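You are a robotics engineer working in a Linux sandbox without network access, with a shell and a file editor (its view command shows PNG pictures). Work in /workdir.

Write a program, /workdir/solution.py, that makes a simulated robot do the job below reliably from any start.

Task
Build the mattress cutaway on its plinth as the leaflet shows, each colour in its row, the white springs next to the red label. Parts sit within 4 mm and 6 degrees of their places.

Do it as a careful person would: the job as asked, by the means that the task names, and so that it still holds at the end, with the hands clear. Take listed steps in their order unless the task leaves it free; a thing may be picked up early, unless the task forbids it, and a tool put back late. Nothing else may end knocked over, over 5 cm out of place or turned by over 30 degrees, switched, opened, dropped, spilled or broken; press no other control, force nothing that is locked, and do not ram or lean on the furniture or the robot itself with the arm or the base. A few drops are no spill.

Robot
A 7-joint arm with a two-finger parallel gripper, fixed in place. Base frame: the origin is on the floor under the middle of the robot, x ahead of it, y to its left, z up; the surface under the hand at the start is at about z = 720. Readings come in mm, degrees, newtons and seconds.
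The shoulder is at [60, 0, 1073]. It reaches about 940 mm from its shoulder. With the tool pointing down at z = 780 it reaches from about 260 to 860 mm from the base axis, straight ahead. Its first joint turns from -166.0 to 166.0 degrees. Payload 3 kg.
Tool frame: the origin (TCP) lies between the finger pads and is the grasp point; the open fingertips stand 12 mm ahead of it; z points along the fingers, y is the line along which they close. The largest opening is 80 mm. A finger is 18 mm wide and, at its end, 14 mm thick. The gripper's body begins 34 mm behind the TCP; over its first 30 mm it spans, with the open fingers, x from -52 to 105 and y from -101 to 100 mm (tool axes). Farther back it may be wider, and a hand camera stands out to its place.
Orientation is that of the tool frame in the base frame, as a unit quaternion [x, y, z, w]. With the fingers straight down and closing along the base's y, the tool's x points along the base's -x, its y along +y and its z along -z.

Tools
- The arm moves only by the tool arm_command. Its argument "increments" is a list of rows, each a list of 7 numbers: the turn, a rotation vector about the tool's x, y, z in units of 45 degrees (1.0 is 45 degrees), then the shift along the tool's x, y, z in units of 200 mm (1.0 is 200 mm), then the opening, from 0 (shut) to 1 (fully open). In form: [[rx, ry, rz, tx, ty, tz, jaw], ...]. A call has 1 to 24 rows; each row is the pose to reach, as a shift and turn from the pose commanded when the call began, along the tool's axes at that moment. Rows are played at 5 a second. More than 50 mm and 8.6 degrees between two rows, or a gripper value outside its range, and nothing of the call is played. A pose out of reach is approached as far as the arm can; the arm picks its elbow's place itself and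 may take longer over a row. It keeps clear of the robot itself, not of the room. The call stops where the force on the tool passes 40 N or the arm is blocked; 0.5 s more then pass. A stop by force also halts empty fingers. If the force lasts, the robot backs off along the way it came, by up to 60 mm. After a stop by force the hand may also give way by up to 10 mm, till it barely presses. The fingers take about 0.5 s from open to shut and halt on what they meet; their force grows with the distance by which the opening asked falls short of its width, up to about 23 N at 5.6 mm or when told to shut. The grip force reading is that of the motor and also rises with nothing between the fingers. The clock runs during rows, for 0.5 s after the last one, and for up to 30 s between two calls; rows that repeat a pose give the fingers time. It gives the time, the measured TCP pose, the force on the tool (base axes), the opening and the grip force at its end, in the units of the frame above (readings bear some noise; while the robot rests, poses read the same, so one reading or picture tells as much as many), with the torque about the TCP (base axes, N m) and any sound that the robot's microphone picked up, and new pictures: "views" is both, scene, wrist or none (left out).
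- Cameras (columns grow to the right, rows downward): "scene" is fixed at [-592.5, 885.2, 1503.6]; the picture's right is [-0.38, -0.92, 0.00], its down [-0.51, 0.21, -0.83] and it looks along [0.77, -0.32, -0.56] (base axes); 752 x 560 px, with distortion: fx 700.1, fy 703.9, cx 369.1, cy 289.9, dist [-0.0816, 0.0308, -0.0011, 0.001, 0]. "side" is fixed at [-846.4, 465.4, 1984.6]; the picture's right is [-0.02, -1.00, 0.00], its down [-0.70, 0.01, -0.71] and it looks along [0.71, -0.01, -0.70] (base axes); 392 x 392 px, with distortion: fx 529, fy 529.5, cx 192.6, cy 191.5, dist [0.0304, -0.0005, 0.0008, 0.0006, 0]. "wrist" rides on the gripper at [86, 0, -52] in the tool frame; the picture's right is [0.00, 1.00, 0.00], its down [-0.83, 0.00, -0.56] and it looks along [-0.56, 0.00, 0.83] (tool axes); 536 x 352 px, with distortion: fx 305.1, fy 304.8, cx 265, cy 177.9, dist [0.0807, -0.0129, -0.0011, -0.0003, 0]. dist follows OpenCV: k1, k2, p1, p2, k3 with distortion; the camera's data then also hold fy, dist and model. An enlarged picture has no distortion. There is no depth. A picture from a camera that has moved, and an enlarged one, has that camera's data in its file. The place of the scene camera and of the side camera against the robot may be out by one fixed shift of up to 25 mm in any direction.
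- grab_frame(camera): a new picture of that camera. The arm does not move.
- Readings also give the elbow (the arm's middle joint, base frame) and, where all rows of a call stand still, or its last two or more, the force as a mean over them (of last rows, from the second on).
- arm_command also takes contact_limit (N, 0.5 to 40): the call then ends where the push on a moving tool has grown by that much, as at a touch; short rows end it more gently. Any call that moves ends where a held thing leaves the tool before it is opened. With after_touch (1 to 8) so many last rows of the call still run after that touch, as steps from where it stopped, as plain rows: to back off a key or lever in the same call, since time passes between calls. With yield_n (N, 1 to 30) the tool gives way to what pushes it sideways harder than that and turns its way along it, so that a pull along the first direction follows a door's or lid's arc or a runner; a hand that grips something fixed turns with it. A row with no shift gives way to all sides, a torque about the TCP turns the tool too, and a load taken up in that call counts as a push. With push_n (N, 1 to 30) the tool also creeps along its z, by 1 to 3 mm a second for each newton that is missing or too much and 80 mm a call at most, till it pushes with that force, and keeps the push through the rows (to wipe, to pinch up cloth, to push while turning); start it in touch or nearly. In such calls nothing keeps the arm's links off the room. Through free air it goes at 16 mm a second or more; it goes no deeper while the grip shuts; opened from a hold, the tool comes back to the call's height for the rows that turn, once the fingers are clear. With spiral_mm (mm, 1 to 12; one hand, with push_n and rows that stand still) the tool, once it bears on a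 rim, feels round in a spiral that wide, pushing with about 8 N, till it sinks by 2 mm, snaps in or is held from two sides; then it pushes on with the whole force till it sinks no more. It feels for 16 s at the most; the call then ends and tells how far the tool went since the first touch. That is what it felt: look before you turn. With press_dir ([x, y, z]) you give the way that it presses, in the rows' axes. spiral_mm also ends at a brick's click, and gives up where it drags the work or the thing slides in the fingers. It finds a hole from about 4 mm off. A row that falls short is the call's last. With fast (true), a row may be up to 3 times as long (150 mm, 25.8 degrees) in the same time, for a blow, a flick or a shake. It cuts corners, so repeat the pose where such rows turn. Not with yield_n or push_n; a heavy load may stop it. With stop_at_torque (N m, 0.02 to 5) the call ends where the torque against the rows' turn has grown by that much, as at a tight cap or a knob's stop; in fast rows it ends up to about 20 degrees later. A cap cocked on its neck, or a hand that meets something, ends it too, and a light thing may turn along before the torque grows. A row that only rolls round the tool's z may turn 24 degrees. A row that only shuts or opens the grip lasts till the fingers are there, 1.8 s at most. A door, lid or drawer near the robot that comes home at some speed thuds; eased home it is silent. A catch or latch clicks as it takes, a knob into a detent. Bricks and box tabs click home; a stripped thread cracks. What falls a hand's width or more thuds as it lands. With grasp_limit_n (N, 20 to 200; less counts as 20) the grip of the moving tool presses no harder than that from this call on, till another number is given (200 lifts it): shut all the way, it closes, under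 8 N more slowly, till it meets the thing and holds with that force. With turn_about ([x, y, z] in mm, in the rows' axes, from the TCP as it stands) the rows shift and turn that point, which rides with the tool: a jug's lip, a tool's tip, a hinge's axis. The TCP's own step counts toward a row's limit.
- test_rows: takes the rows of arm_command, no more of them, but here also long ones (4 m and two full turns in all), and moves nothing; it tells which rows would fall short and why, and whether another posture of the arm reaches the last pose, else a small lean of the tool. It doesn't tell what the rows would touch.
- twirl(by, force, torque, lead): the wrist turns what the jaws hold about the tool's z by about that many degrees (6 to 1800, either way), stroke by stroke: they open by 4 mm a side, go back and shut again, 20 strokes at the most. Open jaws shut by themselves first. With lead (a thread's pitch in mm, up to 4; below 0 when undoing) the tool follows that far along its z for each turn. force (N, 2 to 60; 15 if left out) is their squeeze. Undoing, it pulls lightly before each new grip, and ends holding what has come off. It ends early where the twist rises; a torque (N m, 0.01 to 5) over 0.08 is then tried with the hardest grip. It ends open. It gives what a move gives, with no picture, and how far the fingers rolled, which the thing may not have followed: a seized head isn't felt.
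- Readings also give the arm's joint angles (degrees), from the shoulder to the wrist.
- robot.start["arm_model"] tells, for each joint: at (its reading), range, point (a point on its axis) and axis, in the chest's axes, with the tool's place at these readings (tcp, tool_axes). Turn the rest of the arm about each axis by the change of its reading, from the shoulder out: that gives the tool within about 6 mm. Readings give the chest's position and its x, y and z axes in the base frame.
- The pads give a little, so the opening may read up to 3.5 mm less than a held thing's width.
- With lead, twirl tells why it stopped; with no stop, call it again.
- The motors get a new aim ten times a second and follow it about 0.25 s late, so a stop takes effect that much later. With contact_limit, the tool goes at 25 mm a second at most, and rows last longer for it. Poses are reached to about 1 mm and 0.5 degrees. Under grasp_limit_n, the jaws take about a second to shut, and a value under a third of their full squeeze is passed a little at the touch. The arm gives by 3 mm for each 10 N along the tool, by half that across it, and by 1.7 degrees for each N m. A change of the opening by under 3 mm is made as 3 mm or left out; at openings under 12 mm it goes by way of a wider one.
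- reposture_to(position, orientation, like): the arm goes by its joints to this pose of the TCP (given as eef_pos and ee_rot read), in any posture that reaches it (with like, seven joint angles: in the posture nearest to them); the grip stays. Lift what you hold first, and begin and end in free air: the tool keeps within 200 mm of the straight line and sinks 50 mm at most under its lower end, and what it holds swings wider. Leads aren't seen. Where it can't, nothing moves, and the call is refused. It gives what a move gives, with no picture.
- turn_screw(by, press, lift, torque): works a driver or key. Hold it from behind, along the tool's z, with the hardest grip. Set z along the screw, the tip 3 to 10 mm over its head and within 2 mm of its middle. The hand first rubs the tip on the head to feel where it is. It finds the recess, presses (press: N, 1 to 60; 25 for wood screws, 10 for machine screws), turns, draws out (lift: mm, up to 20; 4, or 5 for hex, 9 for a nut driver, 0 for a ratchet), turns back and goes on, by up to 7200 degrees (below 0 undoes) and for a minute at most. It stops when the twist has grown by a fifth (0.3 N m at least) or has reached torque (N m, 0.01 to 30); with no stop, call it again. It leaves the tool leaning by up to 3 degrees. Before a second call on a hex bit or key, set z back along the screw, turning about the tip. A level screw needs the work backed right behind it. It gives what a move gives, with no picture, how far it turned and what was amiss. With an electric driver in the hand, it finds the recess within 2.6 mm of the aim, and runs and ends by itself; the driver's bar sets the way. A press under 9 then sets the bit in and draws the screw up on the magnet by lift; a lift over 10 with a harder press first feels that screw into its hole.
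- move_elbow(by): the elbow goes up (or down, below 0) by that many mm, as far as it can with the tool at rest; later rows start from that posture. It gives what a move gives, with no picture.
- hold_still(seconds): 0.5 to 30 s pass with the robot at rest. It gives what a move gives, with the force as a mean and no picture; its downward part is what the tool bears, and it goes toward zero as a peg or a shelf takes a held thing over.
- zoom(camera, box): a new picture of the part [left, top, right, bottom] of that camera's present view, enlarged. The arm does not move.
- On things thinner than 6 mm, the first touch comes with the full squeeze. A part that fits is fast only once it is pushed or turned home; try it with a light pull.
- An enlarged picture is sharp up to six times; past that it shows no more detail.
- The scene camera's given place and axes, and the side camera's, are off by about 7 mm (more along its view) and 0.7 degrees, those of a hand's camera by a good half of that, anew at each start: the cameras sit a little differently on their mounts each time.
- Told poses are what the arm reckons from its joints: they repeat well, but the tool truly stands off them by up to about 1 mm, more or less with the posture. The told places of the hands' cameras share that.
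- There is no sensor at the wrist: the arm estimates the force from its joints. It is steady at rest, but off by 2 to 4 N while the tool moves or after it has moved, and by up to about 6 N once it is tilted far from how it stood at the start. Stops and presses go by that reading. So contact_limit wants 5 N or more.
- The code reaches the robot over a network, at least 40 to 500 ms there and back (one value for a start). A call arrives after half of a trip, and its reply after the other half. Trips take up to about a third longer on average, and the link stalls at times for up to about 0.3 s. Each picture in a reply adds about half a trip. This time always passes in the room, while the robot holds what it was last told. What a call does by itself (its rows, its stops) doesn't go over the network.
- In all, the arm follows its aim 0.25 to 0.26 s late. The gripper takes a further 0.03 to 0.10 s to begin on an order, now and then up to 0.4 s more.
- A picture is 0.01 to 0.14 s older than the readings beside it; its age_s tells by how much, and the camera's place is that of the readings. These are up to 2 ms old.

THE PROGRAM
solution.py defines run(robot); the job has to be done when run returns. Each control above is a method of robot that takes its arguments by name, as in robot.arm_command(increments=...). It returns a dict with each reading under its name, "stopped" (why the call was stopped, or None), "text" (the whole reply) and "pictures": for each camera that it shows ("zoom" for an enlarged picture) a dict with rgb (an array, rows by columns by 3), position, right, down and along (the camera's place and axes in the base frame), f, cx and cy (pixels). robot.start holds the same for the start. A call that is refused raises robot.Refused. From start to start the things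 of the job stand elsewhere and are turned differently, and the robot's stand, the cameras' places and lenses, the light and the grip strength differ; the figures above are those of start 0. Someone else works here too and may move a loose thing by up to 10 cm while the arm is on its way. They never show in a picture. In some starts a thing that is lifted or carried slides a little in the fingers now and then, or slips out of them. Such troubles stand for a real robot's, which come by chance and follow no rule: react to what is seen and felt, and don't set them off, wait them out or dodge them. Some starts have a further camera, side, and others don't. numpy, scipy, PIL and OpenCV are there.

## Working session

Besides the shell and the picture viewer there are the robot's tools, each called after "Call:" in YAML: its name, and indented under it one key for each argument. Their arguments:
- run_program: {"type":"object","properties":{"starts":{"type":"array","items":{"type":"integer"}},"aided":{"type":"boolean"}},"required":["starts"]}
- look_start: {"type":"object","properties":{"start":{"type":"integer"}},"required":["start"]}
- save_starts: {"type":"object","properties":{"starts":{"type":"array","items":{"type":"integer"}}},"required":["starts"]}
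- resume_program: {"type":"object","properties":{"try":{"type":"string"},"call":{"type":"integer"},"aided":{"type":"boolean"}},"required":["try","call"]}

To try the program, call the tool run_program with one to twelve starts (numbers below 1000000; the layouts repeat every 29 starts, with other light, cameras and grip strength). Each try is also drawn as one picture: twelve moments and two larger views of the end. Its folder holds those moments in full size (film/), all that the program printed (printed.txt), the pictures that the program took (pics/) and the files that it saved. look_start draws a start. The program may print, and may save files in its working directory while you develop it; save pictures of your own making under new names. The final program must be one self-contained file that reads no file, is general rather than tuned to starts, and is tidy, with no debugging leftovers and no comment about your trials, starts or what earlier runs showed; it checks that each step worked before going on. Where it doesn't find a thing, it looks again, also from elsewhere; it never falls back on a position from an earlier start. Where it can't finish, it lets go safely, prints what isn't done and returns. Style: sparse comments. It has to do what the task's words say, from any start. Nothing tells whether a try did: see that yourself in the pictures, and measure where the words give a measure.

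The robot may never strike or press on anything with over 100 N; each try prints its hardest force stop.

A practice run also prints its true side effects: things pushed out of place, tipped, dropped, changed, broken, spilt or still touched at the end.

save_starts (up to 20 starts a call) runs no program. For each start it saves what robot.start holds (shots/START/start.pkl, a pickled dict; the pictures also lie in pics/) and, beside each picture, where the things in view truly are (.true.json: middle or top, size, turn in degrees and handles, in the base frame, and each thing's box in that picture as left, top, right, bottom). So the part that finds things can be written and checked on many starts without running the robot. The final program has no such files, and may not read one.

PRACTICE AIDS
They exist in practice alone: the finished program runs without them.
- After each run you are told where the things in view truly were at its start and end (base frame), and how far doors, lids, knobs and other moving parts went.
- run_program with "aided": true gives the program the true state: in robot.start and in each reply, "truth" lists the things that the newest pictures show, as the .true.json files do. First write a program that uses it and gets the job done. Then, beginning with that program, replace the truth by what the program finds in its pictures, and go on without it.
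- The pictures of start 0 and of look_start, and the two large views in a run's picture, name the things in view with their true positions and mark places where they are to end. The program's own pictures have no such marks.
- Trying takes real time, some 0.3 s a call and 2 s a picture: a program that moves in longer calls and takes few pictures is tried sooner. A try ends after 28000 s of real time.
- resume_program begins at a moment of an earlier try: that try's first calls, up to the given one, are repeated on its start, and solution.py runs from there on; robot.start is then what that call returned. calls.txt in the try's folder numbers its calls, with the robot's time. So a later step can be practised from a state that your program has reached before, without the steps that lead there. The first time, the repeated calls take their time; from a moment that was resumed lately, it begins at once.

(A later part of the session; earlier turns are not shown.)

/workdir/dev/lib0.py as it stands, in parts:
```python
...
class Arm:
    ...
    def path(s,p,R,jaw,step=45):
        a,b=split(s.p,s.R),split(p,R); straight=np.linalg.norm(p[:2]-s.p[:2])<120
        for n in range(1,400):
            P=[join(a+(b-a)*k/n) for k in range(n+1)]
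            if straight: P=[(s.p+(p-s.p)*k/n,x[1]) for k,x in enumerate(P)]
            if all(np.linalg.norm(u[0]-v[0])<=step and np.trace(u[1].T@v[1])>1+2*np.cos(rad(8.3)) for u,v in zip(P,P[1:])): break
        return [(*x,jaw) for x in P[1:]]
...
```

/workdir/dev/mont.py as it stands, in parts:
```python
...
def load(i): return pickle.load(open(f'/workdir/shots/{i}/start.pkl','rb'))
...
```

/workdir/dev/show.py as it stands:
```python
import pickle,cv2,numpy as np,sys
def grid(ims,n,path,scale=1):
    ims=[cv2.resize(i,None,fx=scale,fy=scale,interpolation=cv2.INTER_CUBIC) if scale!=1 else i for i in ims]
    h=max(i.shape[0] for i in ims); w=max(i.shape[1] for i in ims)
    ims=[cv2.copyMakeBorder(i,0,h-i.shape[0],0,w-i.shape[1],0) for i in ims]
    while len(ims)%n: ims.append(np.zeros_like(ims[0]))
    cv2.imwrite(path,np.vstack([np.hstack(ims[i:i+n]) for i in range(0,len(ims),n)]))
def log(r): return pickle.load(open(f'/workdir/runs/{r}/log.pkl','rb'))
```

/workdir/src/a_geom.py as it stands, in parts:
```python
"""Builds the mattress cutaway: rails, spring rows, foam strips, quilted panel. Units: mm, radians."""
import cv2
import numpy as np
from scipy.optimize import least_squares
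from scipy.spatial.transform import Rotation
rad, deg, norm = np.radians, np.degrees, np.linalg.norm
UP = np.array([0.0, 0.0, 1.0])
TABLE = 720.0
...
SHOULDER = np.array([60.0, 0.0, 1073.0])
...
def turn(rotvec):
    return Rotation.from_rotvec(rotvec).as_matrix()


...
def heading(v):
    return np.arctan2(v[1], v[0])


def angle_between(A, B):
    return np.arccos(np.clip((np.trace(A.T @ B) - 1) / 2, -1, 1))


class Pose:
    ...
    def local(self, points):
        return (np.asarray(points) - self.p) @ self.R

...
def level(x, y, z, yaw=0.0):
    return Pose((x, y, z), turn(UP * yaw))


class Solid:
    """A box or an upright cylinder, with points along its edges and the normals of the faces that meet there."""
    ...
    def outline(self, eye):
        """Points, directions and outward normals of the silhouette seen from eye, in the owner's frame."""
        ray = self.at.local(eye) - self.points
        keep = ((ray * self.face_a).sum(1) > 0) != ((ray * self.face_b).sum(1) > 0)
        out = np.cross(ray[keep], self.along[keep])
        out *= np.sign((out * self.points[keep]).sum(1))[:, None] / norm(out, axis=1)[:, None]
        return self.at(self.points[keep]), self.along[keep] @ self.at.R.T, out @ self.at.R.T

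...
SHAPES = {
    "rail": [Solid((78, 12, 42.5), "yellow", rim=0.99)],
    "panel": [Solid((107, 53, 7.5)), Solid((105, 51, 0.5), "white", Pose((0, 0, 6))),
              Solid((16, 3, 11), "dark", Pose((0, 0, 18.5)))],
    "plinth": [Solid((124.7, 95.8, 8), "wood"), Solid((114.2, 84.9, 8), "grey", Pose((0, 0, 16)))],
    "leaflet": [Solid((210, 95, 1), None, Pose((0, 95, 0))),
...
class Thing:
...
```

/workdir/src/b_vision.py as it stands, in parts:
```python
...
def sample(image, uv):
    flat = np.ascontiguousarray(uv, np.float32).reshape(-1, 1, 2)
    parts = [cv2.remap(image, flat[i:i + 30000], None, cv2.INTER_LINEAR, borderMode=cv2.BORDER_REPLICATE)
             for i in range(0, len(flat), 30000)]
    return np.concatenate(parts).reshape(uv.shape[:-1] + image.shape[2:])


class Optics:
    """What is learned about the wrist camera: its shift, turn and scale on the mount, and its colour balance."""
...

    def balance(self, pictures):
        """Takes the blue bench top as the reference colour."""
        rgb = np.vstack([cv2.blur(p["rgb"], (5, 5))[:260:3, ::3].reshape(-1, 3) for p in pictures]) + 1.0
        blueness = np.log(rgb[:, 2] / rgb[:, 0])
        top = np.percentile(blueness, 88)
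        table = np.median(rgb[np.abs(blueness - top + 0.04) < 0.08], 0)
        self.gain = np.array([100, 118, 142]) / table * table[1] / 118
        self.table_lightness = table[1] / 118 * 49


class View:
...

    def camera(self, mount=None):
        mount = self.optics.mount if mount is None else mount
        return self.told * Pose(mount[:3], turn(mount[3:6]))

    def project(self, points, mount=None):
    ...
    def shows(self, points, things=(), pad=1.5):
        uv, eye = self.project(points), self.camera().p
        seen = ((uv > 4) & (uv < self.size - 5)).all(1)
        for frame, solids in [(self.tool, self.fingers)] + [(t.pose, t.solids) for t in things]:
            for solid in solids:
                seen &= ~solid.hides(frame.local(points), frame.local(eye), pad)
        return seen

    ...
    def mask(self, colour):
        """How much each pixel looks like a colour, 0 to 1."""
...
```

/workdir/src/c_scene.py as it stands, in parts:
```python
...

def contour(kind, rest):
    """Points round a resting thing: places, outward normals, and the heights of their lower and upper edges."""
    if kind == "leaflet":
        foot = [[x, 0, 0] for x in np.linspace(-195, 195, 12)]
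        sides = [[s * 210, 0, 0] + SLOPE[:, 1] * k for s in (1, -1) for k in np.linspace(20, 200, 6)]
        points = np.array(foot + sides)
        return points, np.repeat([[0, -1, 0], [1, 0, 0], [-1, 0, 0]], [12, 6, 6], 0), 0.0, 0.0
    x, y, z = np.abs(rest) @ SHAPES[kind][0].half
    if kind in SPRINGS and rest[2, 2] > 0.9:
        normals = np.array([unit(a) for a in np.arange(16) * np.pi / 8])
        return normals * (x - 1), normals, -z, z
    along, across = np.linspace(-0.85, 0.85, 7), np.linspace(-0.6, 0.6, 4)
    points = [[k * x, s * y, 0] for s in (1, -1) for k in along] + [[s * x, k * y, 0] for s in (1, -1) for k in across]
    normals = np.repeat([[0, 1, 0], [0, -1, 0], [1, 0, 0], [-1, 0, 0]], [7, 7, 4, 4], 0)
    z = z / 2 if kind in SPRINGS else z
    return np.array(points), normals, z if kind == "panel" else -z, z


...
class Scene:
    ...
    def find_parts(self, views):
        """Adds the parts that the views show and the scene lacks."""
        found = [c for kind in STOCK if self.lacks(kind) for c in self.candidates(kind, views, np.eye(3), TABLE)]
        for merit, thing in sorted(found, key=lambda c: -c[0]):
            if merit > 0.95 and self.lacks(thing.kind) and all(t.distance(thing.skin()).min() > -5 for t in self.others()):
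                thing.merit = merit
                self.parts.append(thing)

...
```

View /workdir/start0/pics/000_scene.png

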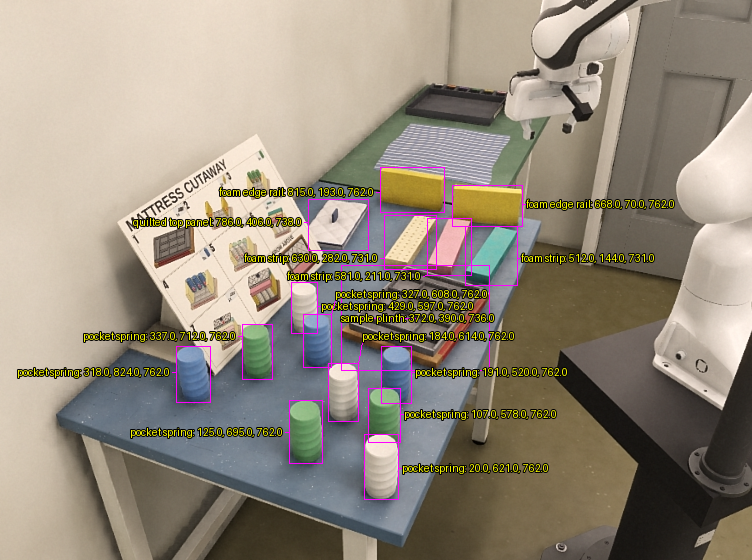

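```bash
cd /workdir; ls runs/006_start2 runs/006_start2/film runs/005_start10; cat runs/006_start2/printed.txt | cut -c1-200 | head -60; cat dev/e2.py dev/stats.py; python3 -c "
import json;print(json.dumps(json.load(open('shots/0/pics/000_scene.true.json'))['things'][:2]))"
```

```text
runs/005_start10:
calls.txt
film
film.png
log.pkl
pics
printed.txt
solution.py

runs/006_start2:
calls.txt
film
film.png
log.pkl
pics
printed.txt
solution.py

runs/006_start2/film:
00_0s.png
01_11s.png
02_25s.png
03_36s.png
04_51s.png
05_60s.png
06_78s.png
07_87s.png
08_102s.png
09_115s.png
10_129s.png
11_129s.png
t7.4 z795.1 err [-0.2  0.5  0.1] rot 0.26 q [ -2  34  -6 115   6  31 -57] F [-0.1, 1.3, 2.5] w 11.2 34.2
rail gripped
t8.7 z930.3 err [-0.1 -0.1  0.3] rot 0.26 q [ -1  19  -7 115   3  46 -56] F [-1.1, 1.2, 1.3] w 11.2 33.5
t12.9 z837.8 err [ 0.1  0.3 -0.2] rot 0.33 q [ 18  10   7 149  -3  22 -21] F [-0.2, 1.0, 0.5] w 11.2 34.0
STOP stopped in row 10: the force on the tool changed by as much as was asked; the commanded pose now lies on the row's line, as far along as the tool got
t15.4 z817.2 err [ 0.3  0.3 10.2] rot 0.33 q [ 19  13   7 148  -5  19 -20] F [-0.8, 1.6, 2.6] w 11.2 34.6
t16.8 z817.3 err [0.  0.  0.1] rot 0.00 q [ 19  13   7 148  -5  19 -20] F [-0.8, 1.7, 2.7] w 34.2 0.1
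rail -> (array([-9.58e+01,  6.00e-01,  7.84e+02]), -180.0, 0, [742.0, 827.0])
t26.8 z797.0 err [-0.9  0.9  2. ] rot 0.45 q [ 20  54   6  77  -6  49 -15] F [-2.2, 0.4, 3.9] w 11.2 34.4
rail gripped
t28.1 z931.4 err [-1.4  1.5  1.4] rot 0.52 q [ 20  42   7  78  -5  61 -15] F [0.5, 0.8, 2.2] w 11.2 34.2
t32.7 z837.0 err [-1.2 -1.3 -1. ] rot 0.40 q [ 31   5  20 156  -6  19   6] F [-0.4, 0.6, 1.3] w 11.2 34.5
STOP stopped in row 9: the force on the tool changed by as much as was asked; the commanded pose now lies on the row's line, as far along as the tool got
t35.0 z819.0 err [-0.5 -0.6 12. ] rot 0.58 q [ 32   9  18 156 -10  15   9] F [0.5, 2.2, 2.6] w 11.2 34.1
t36.4 z818.6 err [-0.2 -0.1 -0.4] rot 0.52 q [ 32   9  17 155 -11  16  10] F [-0.6, 0.1, 0.9] w 34.2 0.2
rail -> (array([ 95.9,   0.8, 784. ]), 0.0, 0, [742.0, 827.0])
t46.6 z794.9 err [-1.6 -0.6 -2.1] rot 0.48 q [ 53  38  23 112 -25  35  16] F [-0.9, 0.7, 1.2] w 45.5 33.9
spring gripped
t47.9 z928.3 err [-1.6 -0.1 -1.7] rot 0.48 q [ 48  23  30 113 -15  48  10] F [-0.9, 0.2, -0.5] w 45.5 33.9
t52.9 z840.7 err [-0.1  0.7  0.7] rot 0.52 q [  13    1   16  161   -2   18 -110] F [-1.2, 1.0, 1.7] w 45.4 33.7
STOP stopped in row 11: the force on the tool changed by as much as was asked; the commanded pose now lies on the row's line, as far along as the tool got
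t55.6 z817.0 err [-0.3  0.4  8. ] rot 0.53 q [  13    6   14  160   -8   14 -106] F [-0.4, 1.0, 2.9] w 45.4 33.4
t57.0 z817.0 err [0.1 0.  0. ] rot 0.16 q [  13    6   14  160   -8   14 -106] F [-0.2, 0.4, 2.4] w 52.4 0.1
spring -> (array([-51.3,  54.9, 784. ]), -106.0, 0, [742.0, 827.0])
t67.8 z796.6 err [ 0.2  0.  -0.4] rot 0.20 q [ 44  23  38 144 -41  22  29] F [-1.7, 0.6, 1.5] w 45.1 33.8
spring gripped
t69.4 z930.1 err [ 1.  -0.6  0.1] rot 0.20 q [ 27  -9  63 147  13  38 -10] F [0.3, -0.6, -0.2] w 45.1 33.9
t73.8 z840.0 err [ 0.5 -0.1  0. ] rot 0.29 q [  18   -1   19  164    0   17 -103] F [-1.3, 2.5, 1.1] w 45.1 34.0
STOP stopped in row 10: the force on the tool changed by as much as was asked; the commanded pose now lies on the row's line, as far along as the tool got
t76.4 z818.4 err [ 0.1 -0.2  9.4] rot 0.27 q [ 17   4  18 163  -6  13 -98] F [-0.3, -0.1, 0.1] w 45.1 34.1
t77.7 z818.4 err [0.2 0.2 0. ] rot 0.11 q [ 17   4  18 163  -7  12 -98] F [-0.8, 0.7, 0.2] w 52.1 0.1
spring -> (array([5.00e-01, 5.39e+01, 7.84e+02]), 10.0, 0, [742.0, 827.0])
t88.1 z797.0 err [-0.4 -0.2  0. ] rot 0.20 q [ 19  14  37 158 -40  13  29] F [-0.1, 0.6, 2.0] w 45.1 33.6
spring gripped
t90.0 z930.3 err [ 0.2 -1.   0.3] rot 0.34 q [ 19 -25  51 160  30  41 -22] F [0.1, 1.1, 0.0] w 45.1 34.4
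t92.8 z929.6 err [ 0.5 -0.3 -0.4] rot 0.26 q [   9   -5   30  145    1   50 -102] F [-0.5, 1.9, 1.1] w 45.1 34.4
t95.5 z842.5 err [ 0.2  0.5 -0.6] rot 0.19 q [  7  13  25 141 -14  39 -97] F [-0.3, 0.7, 1.7] w 45.1 34.3
STOP stopped in row 10: the force on the tool changed by as much as was asked; the commanded pose now lies on the row's line, as far along as the tool got
t98.1 z821.7 err [0.7 0.8 9.6] rot 0.19 q [  8  16  23 141 -17  36 -95] F [-1.5, 0.8, 2.1] w 45.1 34.2
t99.4 z821.8 err [-0.1  0.   0.1] rot 0.00 q [  8  16  23 141 -17  36 -95] F [-1.8, 0.6, 2.1] w 52.1 0.6
spring -> (array([-53. ,   2.5, 784. ]), -192.0, 0, [742.0, 827.0])
t109.9 z796.6 err [-0.5 -1.6 -0.4] rot 0.56 q [ 32  22  29 144 -33  20  23] F [0.1, 0.4, 1.1] w 45.5 33.9
spring gripped
t111.2 z930.0 err [-1.3 -0.9  0. ] rot 0.48 q [ 19  -4  49 145   5  37  -4] F [-0.5, 0.0, -1.4] w 45.5 34.3
t115.4 z842.3 err [-0.2 -1.1 -0.8] rot 0.34 q [ 10  11  28 144 -12  37 -92] F [0.6, 0.4, 0.6] w 45.5 33.6
STOP stopped in row 10: the force on the tool changed by as much as was asked; the commanded pose now lies on the row's line, as far along as the tool got
t118.0 z821.1 err [-0.6 -1.   9. ] rot 0.34 q [ 11  15  26 144 -15  35 -90] F [-1.5, 1.7, 2.4] w 45.5 34.2
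t119.3 z821.1 err [-0.1  0.   0. ] rot 0.00 q [ 11  15  26 144 -15  35 -90] F [-1.5, 1.7, 1.6] w 52.5 0.3
spring -> (array([  1.7,   2.7, 784. ]), -137.0, 0, [742.0, 827.0])
t129.1 z929.8 err [-0.4  0.5 -0.2] rot 0.40 q [ -6 -13  46 153  15  37 118] F [0.5, 1.2, -0.7] w 30.5 0.0
def run(robot):
    a=Arm(robot); T=robot.start['truth']
    pl=[t for t in T if 'plinth' in t['name']][0]; c=np.array(pl['centre']); az=polar(c)[1]
    v=split(a.p,a.R); v[2]=1150; a.move(*join(v),say=False)
    for d in(-35,0,35):
        r=a.move(*join([580,az+rad(d),1180,np.pi,rad(34),0]),views='wrist',say=False); a.shot('s',r['pictures']['wrist'])
    for sp in(180,90,0,-90):
        y=az+np.pi+rad(sp); R=frame(y,unit(y)*rad(12))
        r=a.move(np.r_[c[:2],930]+unit(y)*15,R,views='wrist',hold=2,say=False); a.shot('p',r['pictures']['wrist'])
    print(a.q,r['time_s'])
    a.save()
import json,numpy as np,glob
def truth(i):
    T={}
    for f in glob.glob(f'/workdir/shots/{i}/pics/*.true.json'):
        for t in json.load(open(f))['things']:
            T[(t['name'],tuple(t['centre']))]=t
    return list(T.values())
if __name__=='__main__':
  for i in range(32):
    T=truth(i); s=f'{i:2d} n={len(T)} '
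    def d(t):
        c=np.array(t['centre'][:2])-[60,0]; az=np.degrees(np.arctan2(c[1],c[0])); return np.hypot(*c),az,(t['yaw']-az+90)%180-90
    for t in T:
        if 'plinth' in t['name']: s+='PL r%3d az%3d yaw%4d z%d|'%(d(t)[0],d(t)[1],t['yaw'],t['foot_top_z'][0])
    sp=[d(t) for t in T if 'spring' in t['name']]
    s+=' SP r%d-%d az%d-%d|'%(min(x[0] for x in sp),max(x[0] for x in sp),min(x[1] for x in sp),max(x[1] for x in sp))
    P=np.array([t['centre'][:2] for t in T if 'spring' in t['name']]); D=np.linalg.norm(P[:,None]-P,axis=2)+np.eye(len(P))*1e3
    s+=' dmin %d|'%D.min()
    for n in('rail','strip','panel'):
        s+=' '+n[0]
        for t in T:
            if n in t['name']: s+=' (%d,%d,%d)'%d(t)
    print(s)
  print({(t['name'],tuple(t['size'])) for i in range(32) for t in truth(i)})
[{"name": "sample plinth", "centre": [372.0, 390.0, 736.0], "size": [250.0, 192.0, 32.0], "yaw": -52.0, "tilt": 0, "foot_top_z": [720.0, 752.0], "box": [341, 265, 489, 370]}, {"name": "pocket spring", "centre": [184.0, 614.0, 762.0], "size": [47.0, 47.0, 85.0], "yaw": -48.0, "tilt": 0, "foot_top_z": [720.0, 805.0], "box": [328, 363, 358, 421]}]
```

```bash
cd /workdir/dev; python3 -c "
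from show import *
L=log('006_start2'); print([(i,d['name']) for i,d in enumerate(L)])
grid([L[i]['rgb'][...,::-1] for i in (0,2,3,8,10,11,16,18,19)],3,'a.jpg',.8)"; ls ../runs/003_start2/pics
```

```text
[(0, 'pre'), (1, 'held'), (2, 'over'), (3, 'after'), (4, 'pre'), (5, 'held'), (6, 'over'), (7, 'after'), (8, 'pre'), (9, 'held'), (10, 'over'), (11, 'after'), (12, 'pre'), (13, 'held'), (14, 'over'), (15, 'after'), (16, 'pre'), (17, 'held'), (18, 'over'), (19, 'after'), (20, 'pre'), (21, 'held'), (22, 'over'), (23, 'after'), (24, 'hand'), (25, 'hand')]
000_scene.json
000_scene.png
000_side.json
000_side.png
000_wrist.json
000_wrist.png
001_zoom.json
001_zoom.png
002_zoom.json
002_zoom.png
003_zoom.json
003_zoom.png
004_zoom.json
004_zoom.png
005_zoom.json
005_zoom.png
006_zoom.json
006_zoom.png
007_zoom.json
007_zoom.png
008_zoom.json
008_zoom.png
```

View /workdir/dev/a.jpg

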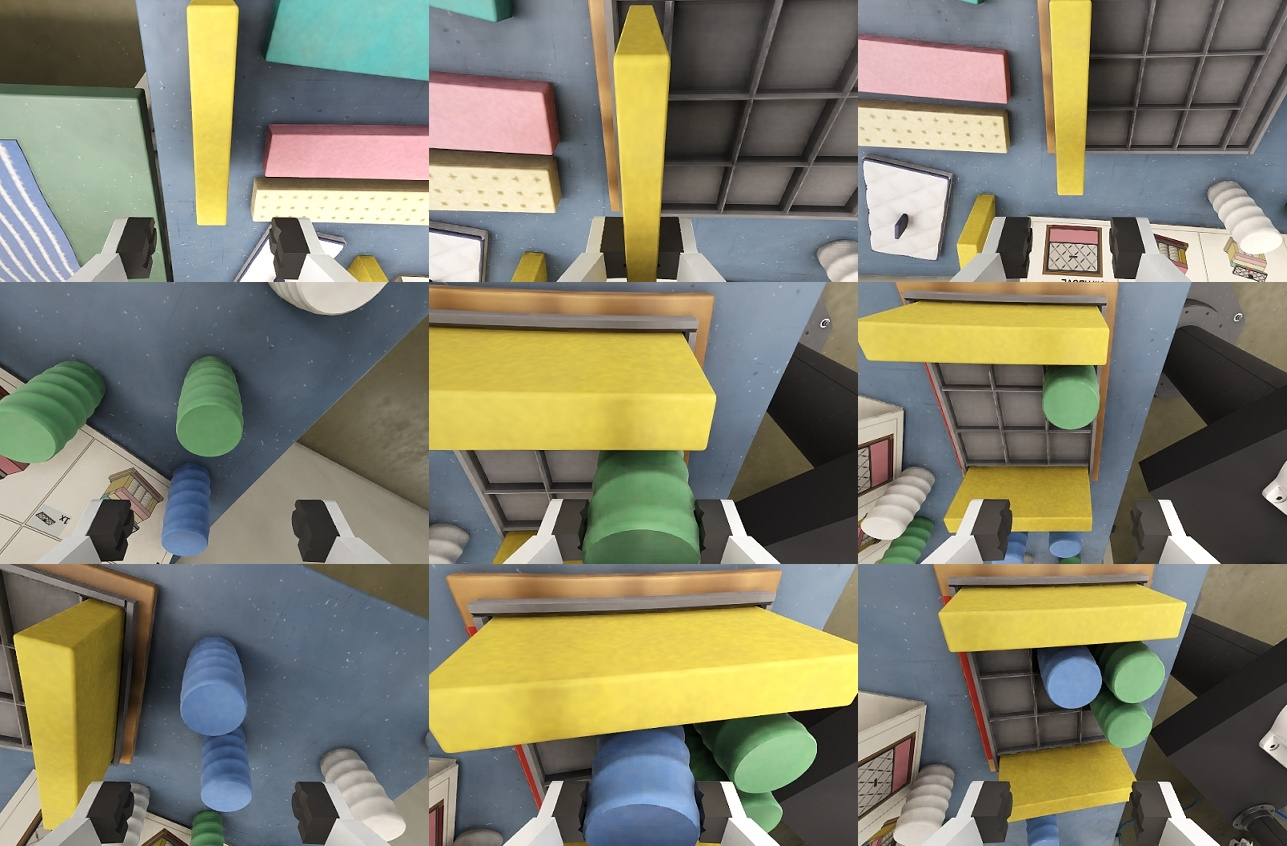

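```bash
cd /workdir; df -h . | tail -1; python3 -c "
import pickle
s=pickle.load(open('shots/0/start.pkl','rb')); print([k for k in s]); m=s['arm_model']; print(str(m)[:1100]); print({k:(v if k!='rgb' else 0) for k,v in s['pictures']['wrist'].items()})"; ls runs/010_start3/pics | head -12; head -5 runs/010_start3/calls.txt; cd dev; python3 stats.py | head -29 | cut -c1-175
```

```text
/dev/vda        252G  1.8G   80G   3% /
['stopped', 'text', 'time_s', 'eef_pos', 'ee_rot', 'ft_force', 'moment', 'width', 'finger_force', 'joint angles', 'elbow', 'chest position', 'chest axes', 'pictures', 'arm_model']
{'at': [4.71, -13.11, 1.71, 143.97, 0.57, 49.09, 5.97], 'range': [[-164.0, 164.0], [-99.0, 99.0], [-164.0, 164.0], [6.0, 174.0], [-164.0, 164.0], [-33.0, 179.0], [-209.0, 119.0]], 'point': [[60.0, 0.0, 0.0], [60.0, 0.0, 0.0], [-11.4, -5.9, 307.8], [68.4, 3.2, 326.5], [410.8, 40.2, 137.6], [410.8, 40.2, 137.6], [498.4, 49.5, 30.6]], 'axis': [[0.0, 0.0, 1.0], [-0.0822, 0.9966, 0.0], [-0.226, -0.0186, 0.974], [-0.1112, 0.9938, -0.0068], [0.752, 0.0797, -0.6544], [-0.1047, 0.9945, 0.0008], [0.0005, 0.0008, -1.0]], 'slides': [False, False, False, False, False, False, False], 'tcp': [498.4, 49.6, -69.4], 'tool_axes': [[-1.0, -0.0008, -0.0005], [-0.0008, 1.0, 0.0008], [0.0005, 0.0008, -1.0]]}
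{'position': array([ 411.5,   49.3, 1056.1]), 'right': array([ 2.e-04,  1.e+00, -3.e-04]), 'down': array([ 8.268e-01, -1.000e-04,  5.625e-01]), 'along': array([ 5.625e-01, -4.000e-04, -8.268e-01]), 'f': 305.1, 'cx': 265.0, 'cy': 177.9, 'fy': 304.8, 'dist': array([ 0.0807, -0.0129, -0.0011, -0.0003,  0.    ]), 'model': 'radial', 'age_s': 0.041, 'rgb': 0}
000_scene.json
000_scene.png
000_side.json
000_side.png
000_wrist.json
000_wrist.png
002_zoom.json
002_zoom.png
005_zoom.json
005_zoom.png
006_zoom.json
006_zoom.png
1 3.5 s arm_command
2 3.8 s zoom
3 7.4 s arm_command
4 7.7 s zoom
5 8.1 s zoom
 0 n=16 PL r499 az 51 yaw -52 z720| SP r536-863 az58-93| dmin 85| r (612,6,-39) (779,14,-57) s (562,22,-62) (635,26,-70) (474,17,-65) p (831,29,-67)
 1 n=16 PL r577 az 50 yaw 140 z720| SP r439-813 az68-91| dmin 84| r (694,7,75) (888,15,-15) s (509,18,-49) (626,24,-68) (413,46,-87) p (797,28,-35)
 2 n=16 PL r410 az 38 yaw 140 z720| SP r367-735 az54-94| dmin 88| r (603,-7,-36) (736,24,-72) s (527,8,-53) (587,11,-55) (459,-1,-50) p (760,15,13)
 3 n=16 PL r492 az 37 yaw  29 z720| SP r555-802 az46-67| dmin 73| r (449,-28,59) (598,-22,-60) s (331,4,86) (445,2,-77) (251,-4,-85) p (636,-4,76)
 4 n=16 PL r529 az 51 yaw 131 z720| SP r392-784 az69-97| dmin 80| r (565,-2,68) (673,11,-54) s (477,19,-64) (734,9,34) (361,15,-57) p (655,25,-32)
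 5 n=16 PL r523 az 34 yaw-156 z720| SP r380-707 az52-81| dmin 86| r (708,-6,-74) (859,6,-60) s (586,6,-72) (692,11,-52) (504,-1,-45) p (849,16,18)
 6 n=16 PL r459 az 53 yaw-138 z720| SP r502-845 az68-97| dmin 76| r (547,5,-64) (689,12,1) s (483,22,-67) (605,29,77) (402,16,-64) p (765,35,-89)
 7 n=16 PL r505 az 54 yaw -46 z720| SP r428-779 az72-97| dmin 87| r (544,3,-72) (774,15,-14) s (482,24,-69) (570,27,-60) (407,17,-56) p (686,30,-74)
 8 n=16 PL r521 az 46 yaw-135 z720| SP r458-744 az61-88| dmin 70| r (610,6,-30) (761,9,3) s (550,22,-70) (664,25,-86) (468,17,-57) p (840,30,-89)
 9 n=16 PL r464 az 21 yaw 178 z720| SP r501-827 az37-63| dmin 77| r (433,-33,-63) (648,-16,86) s (389,-8,-81) (479,-8,87) (299,-11,-70) p (688,-3,11)
10 n=16 PL r512 az 49 yaw  52 z720| SP r477-774 az64-97| dmin 92| r (539,2,-43) (754,12,-86) s (494,18,-62) (603,22,-55) (408,14,-62) p (781,28,0)
11 n=16 PL r564 az 47 yaw-133 z720| SP r467-798 az67-95| dmin 84| r (610,2,-56) (827,14,-45) s (534,21,-62) (650,21,-53) (447,18,-66) p (834,26,-5)
12 n=16 PL r537 az 50 yaw  41 z720| SP r428-779 az67-95| dmin 76| r (586,6,-45) (766,15,-55) s (505,20,-62) (576,22,-67) (419,16,-59) p (678,26,-71)
13 n=16 PL r482 az 41 yaw  33 z720| SP r398-740 az60-92| dmin 72| r (753,1,-41) (688,4,-56) s (512,6,-51) (588,15,-54) (465,0,-46) p (758,20,45)
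14 n=16 PL r579 az 44 yaw 130 z720| SP r482-819 az61-91| dmin 86| r (658,4,-48) (813,9,74) s (568,14,-63) (663,21,-57) (480,12,-61) p (771,24,-71)
15 n=16 PL r529 az 50 yaw -52 z720| SP r506-763 az65-93| dmin 85| r (616,5,-58) (832,13,42) s (542,22,-66) (653,23,-78) (475,16,-59) p (781,28,-77)
16 n=16 PL r546 az 49 yaw -47 z720| SP r495-872 az62-90| dmin 81| r (602,6,-51) (688,5,-70) s (560,21,-61) (693,25,-60) (468,17,-68) p (841,30,86)
17 n=16 PL r580 az 41 yaw 170 z720| SP r375-800 az54-83| dmin 77| r (716,-2,59) (873,11,-27) s (595,11,-56) (677,15,-63) (537,7,-53) p (782,21,-65)
18 n=16 PL r610 az 62 yaw -71 z720| SP r588-858 az76-97| dmin 75| r (649,14,0) (838,23,-39) s (516,33,-74) (608,34,-75) (435,27,-64) p (791,34,-5)
19 n=16 PL r540 az 12 yaw  -4 z720| SP r500-780 az22-53| dmin 79| r (585,-35,-43) (767,-28,69) s (519,-18,-79) (596,-11,-78) (446,-23,-64) p (769,-12,51)
20 n=16 PL r565 az 39 yaw -45 z720| SP r470-727 az57-85| dmin 75| r (671,-1,-56) (854,6,43) s (591,12,-55) (665,16,-61) (410,30,-68) p (759,20,-69)
21 n=16 PL r516 az 52 yaw -81 z720| SP r480-804 az69-94| dmin 81| r (579,-1,-56) (760,19,-83) s (501,19,-64) (600,19,-73) (446,11,-51) p (777,30,11)
22 n=16 PL r586 az 44 yaw -49 z720| SP r483-733 az63-87| dmin 74| r (635,2,-36) (801,8,-31) s (579,16,-63) (646,21,-61) (464,19,-61) p (850,25,-8)
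23 n=16 PL r509 az 47 yaw -37 z720| SP r403-764 az65-94| dmin 80| r (621,1,-53) (820,8,-63) s (515,15,-64) (593,18,-64) (455,8,-53) p (761,19,79)
24 n=16 PL r634 az 45 yaw -49 z720| SP r471-808 az49-82| dmin 86| r (764,6,73) (882,14,16) s (612,21,-65) (686,23,-64) (483,27,-71) p (855,26,20)
25 n=16 PL r521 az 41 yaw-125 z720| SP r436-770 az57-86| dmin 77| r (663,-2,-36) (890,9,10) s (600,12,-53) (664,16,-61) (497,10,-66) p (761,20,-65)
26 n=16 PL r570 az 43 yaw -23 z720| SP r554-786 az52-83| dmin 76| r (724,6,-50) (889,12,-52) s (637,15,-60) (700,19,-68) (556,12,-63) p (808,21,-66)
27 n=16 PL r497 az 40 yaw  46 z720| SP r390-783 az58-94| dmin 76| r (610,-4,-75) (844,10,85) s (519,14,-68) (641,17,-67) (446,7,-51) p (807,25,3)
28 n=16 PL r519 az 44 yaw -42 z720| SP r470-714 az61-95| dmin 74| r (632,2,-59) (793,14,-24) s (518,13,-56) (592,18,-63) (405,16,-64) p (761,25,25)
```

```bash
cd /workdir; python3 - <<'E'
import re
p='src/a_geom.py'; s=open(p).read()
s=s.replace('''import cv2
import numpy as np
''','''from functools import cached_property

import cv2
import numpy as np
''')
s=s.replace("    return Rotation.from_rotvec(rotvec).as_matrix()\n","    return cv2.Rodrigues(np.array(rotvec, float))[0]\n")
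open(p,'w').write(s)
p='src/b_vision.py'; s=open(p).read()
a=s.index('    def balance(self, pictures):'); b=s.index('    def camera(self, mount=None):')
s=s[:a]+'''    def balance(self, views, points):
        """Takes the blue bench top, which most of these points lie on, as the reference colour."""
        rgb = np.vstack([sample(cv2.blur(v.picture["rgb"], (5, 5)), v.project(points[v.shows(points)])) for v in views]) + 1.0
        blueness = np.log(rgb[:, 2] / rgb[:, 0])
        table = np.median(rgb[np.abs(blueness - np.percentile(blueness, 88) + 0.04) < 0.08], 0)
        self.gain = np.array([100, 118, 142]) / table * table[1] / 118
        self.table_lightness = table[1] / 118 * 49


class View:
    def __init__(self, picture, tool, opening, optics):
        self.picture, self.tool, self.opening, self.optics = picture, tool, opening, optics
        axes = np.array([picture["right"], picture["down"], picture["along"]]).T
        self.told = Pose(picture["position"], Rotation.from_matrix(axes).as_matrix())
        self.size = np.array(picture["rgb"].shape[1::-1])
        self.fingers = [Solid((11, 20, 30), at=Pose((0, s * (opening / 2 + 18.5), -17))) for s in (1, -1)]
        self.masks = {}

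    @cached_property
    def lab(self):
        gain = self.optics.gain
        rgb = np.minimum(self.picture["rgb"] * gain / 255, min(gain.min(), 1.0)).astype(np.float32)
        return cv2.GaussianBlur(cv2.cvtColor(rgb, cv2.COLOR_RGB2Lab), (0, 0), 0.8)

'''+s[b:]
open(p,'w').write(s)
p='src/c_scene.py'; s=open(p).read()
s=s.replace("                thing.merit = merit\n","")
s=s.replace('''def contour(kind, rest):''','''def within_reach(low, high):
    """Points at table height between two azimuths."""
    points = grid(UP * TABLE + SHOULDER * [1, 1, 0], (900, 900), 12).reshape(-1, 3)
    away = points - SHOULDER
    radius, az = norm(away[:, :2], axis=1), np.arctan2(away[:, 1], away[:, 0])
    return points[(radius > 350) & (radius < 850) & (az > low) & (az < high)]


def bench_span(view):
    """The azimuths between which a fixed camera shows the bench."""
    points = within_reach(rad(-120), rad(120))
    points = points[view.shows(points)]
    view.optics.balance([view], points)
    blue = cv2.morphologyEx((view.mask("bench") > 0.5).astype(np.uint8), cv2.MORPH_OPEN, np.ones((7, 7)))
    points = points[sample(blue, view.project(points)) > 0]
    if len(points) < 100:
        return rad([-100, 100])
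    return np.percentile([azimuth(p) for p in points], [1, 99])


def contour(kind, rest):''')
open(p,'w').write(s)
p='src/a_geom.py'; s=open(p).read()
s=s.replace('''def angle_between(A, B):''','''def azimuth(p):
    return heading(p - SHOULDER)


def angle_between(A, B):''')
open(p,'w').write(s)
E
cat > dev/core.py <<'E'
import sys,glob,json,pickle,time; sys.path.insert(0,'/workdir/dev')
for f in sorted(glob.glob('/workdir/src/[a-y]_*.py')): exec(compile(open(f).read(),f,'exec'))
from show import grid as sheet, log
np.set_printoptions(precision=2,suppress=True,linewidth=200)
KINDS=['plinth']+['white']*3+['blue']*3+['green']*3+['rail']*2+['pink','cream','teal','panel']
def true_things(T):
    out=[]
    for k,t in zip(KINDS,T):
        out.append(Thing(k,level(*t['centre'][:2],t['foot_top_z'][0]+SHAPES[k][0].half[2],rad(t['yaw']+(90 if k=='rail' else 0)))))
    return out
def full(s):
    for c in('side','scene'):
        try: T=json.load(open(f'/workdir/shots/{s}/pics/000_{c}.true.json'))['things']
        except FileNotFoundError: continue
        if len(T)==16: return true_things(T)
def mkview(d,o): return View(d,Pose(*d['tool']),d['width'],o)
def draw(v,things,k=2,edges=True):
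    im=cv2.resize(v.picture['rgb'][...,::-1],None,fx=k,fy=k,interpolation=cv2.INTER_CUBIC).copy()
    for t in things:
        for s in t.solids:
            P=t.pose(s.outline(t.pose.local(v.camera().p))[0])
            if not len(P): continue
            ok=v.shows(P,[o for o in things if o is not t])
            for u in v.project(P[ok]): cv2.circle(im,tuple(np.round((u+.5)*k-.5).astype(int)),1,(0,0,255) if s.colour else (255,0,255),-1)
    return im
E
cat > dev/t6.py <<'E'
from core import *
for s in range(72):
    st=pickle.load(open(f'/workdir/shots/{s}/start.pkl','rb'))
    tool=Pose(st['eef_pos'],Rotation.from_quat(st['ee_rot']).as_matrix())
    v=View(st['pictures']['scene'],tool,80,Optics()); sp=deg(bench_span(v)); T=full(s)
    az=[deg(azimuth(t.pose.p)) for t in T] if T else [0]
    print(s,np.round(sp-[min(az),max(az)]).astype(int),'%d'%(sp[1]-sp[0]),end=' | ')
print()
print([np.round(pickle.load(open(f'/workdir/shots/{s}/start.pkl','rb'))['eef_pos']).astype(int).tolist() for s in range(0,29,3)])
E
cd dev; python3 t6.py
```

```text
0 [-10   5] 102 | 1 [-9  4] 96 | 2 [-8  5] 115 | 3 [-2  7] 104 | 4 [-6  6] 112 | 5 [-6  6] 100 | 6 [-9  6] 107 | 7 [-6  6] 105 | 8 [-9  4] 95 | 9 [-20   5] 122 | 10 [-9  2] 106 | 11 [-5 -1] 96 | 12 [-10   5] 103 | 13 [-15   8] 115 | 14 [-11   5] 102 | 15 [-8  3] 99 | 16 [-7  6] 97 | 17 [-5  5] 95 | 18 [-9  7] 97 | 19 [-14   3] 105 | 20 [-5  7] 98 | 21 [-4  9] 108 | 22 [-7  5] 97 | 23 [-10   5] 107 | 24 [-9  8] 93 | 25 [-8  5] 101 | 26 [-13   4] 94 | 27 [-2  3] 103 | 28 [-9  4] 105 | 29 [-104    4] 195 | 30 [-10   4] 98 | 31 [-7  4] 113 | 32 [0 7] 103 | 33 [-10   7] 117 | 34 [-8 10] 106 | 35 [-8  6] 106 | 36 [-5  8] 106 | 37 [-9  9] 100 | 38 [-7  7] 109 | 39 [-7  5] 108 | 40 [-5  2] 100 | 41 [-9  8] 105 | 42 [-13   7] 112 | 43 [-11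   2] 99 | 44 [-7  3] 97 | 45 [-8  6] 99 | 46 [-5  5] 96 | 47 [-15   4] 100 | 48 [-8  8] 104 | 49 [-6  7] 99 | 50 [-6 10] 112 | 51 [-7  5] 97 | 52 [-10   4] 106 | 53 [-6  5] 87 | 54 [-5  8] 101 | 55 [-8  3] 88 | 56 [-2  3] 104 | 57 [-13   3] 108 | 58 [-8  3] 98 | 59 [-11   6] 101 | 60 [-10   5] 117 | 61 [-30   5] 131 | 62 [-9  6] 115 | 63 [-8  6] 102 | 64 [-8  7] 106 | 65 [-6  7] 106 | 66 [-12   7] 101 | 67 [-23   5] 124 | 68 [-7  3] 105 | 69 [-8  1] 102 | 70 [-11   8] 107 | 71 [-15   4] 111 | 
[[498, 50, 1004], [353, 379, 1035], [238, 318, 987], [413, 255, 1063], [416, 249, 998], [436, 213, 1052], [124, 535, 1008], [273, 343, 978], [217, 425, 1046], [549, 28, 1039]]
```

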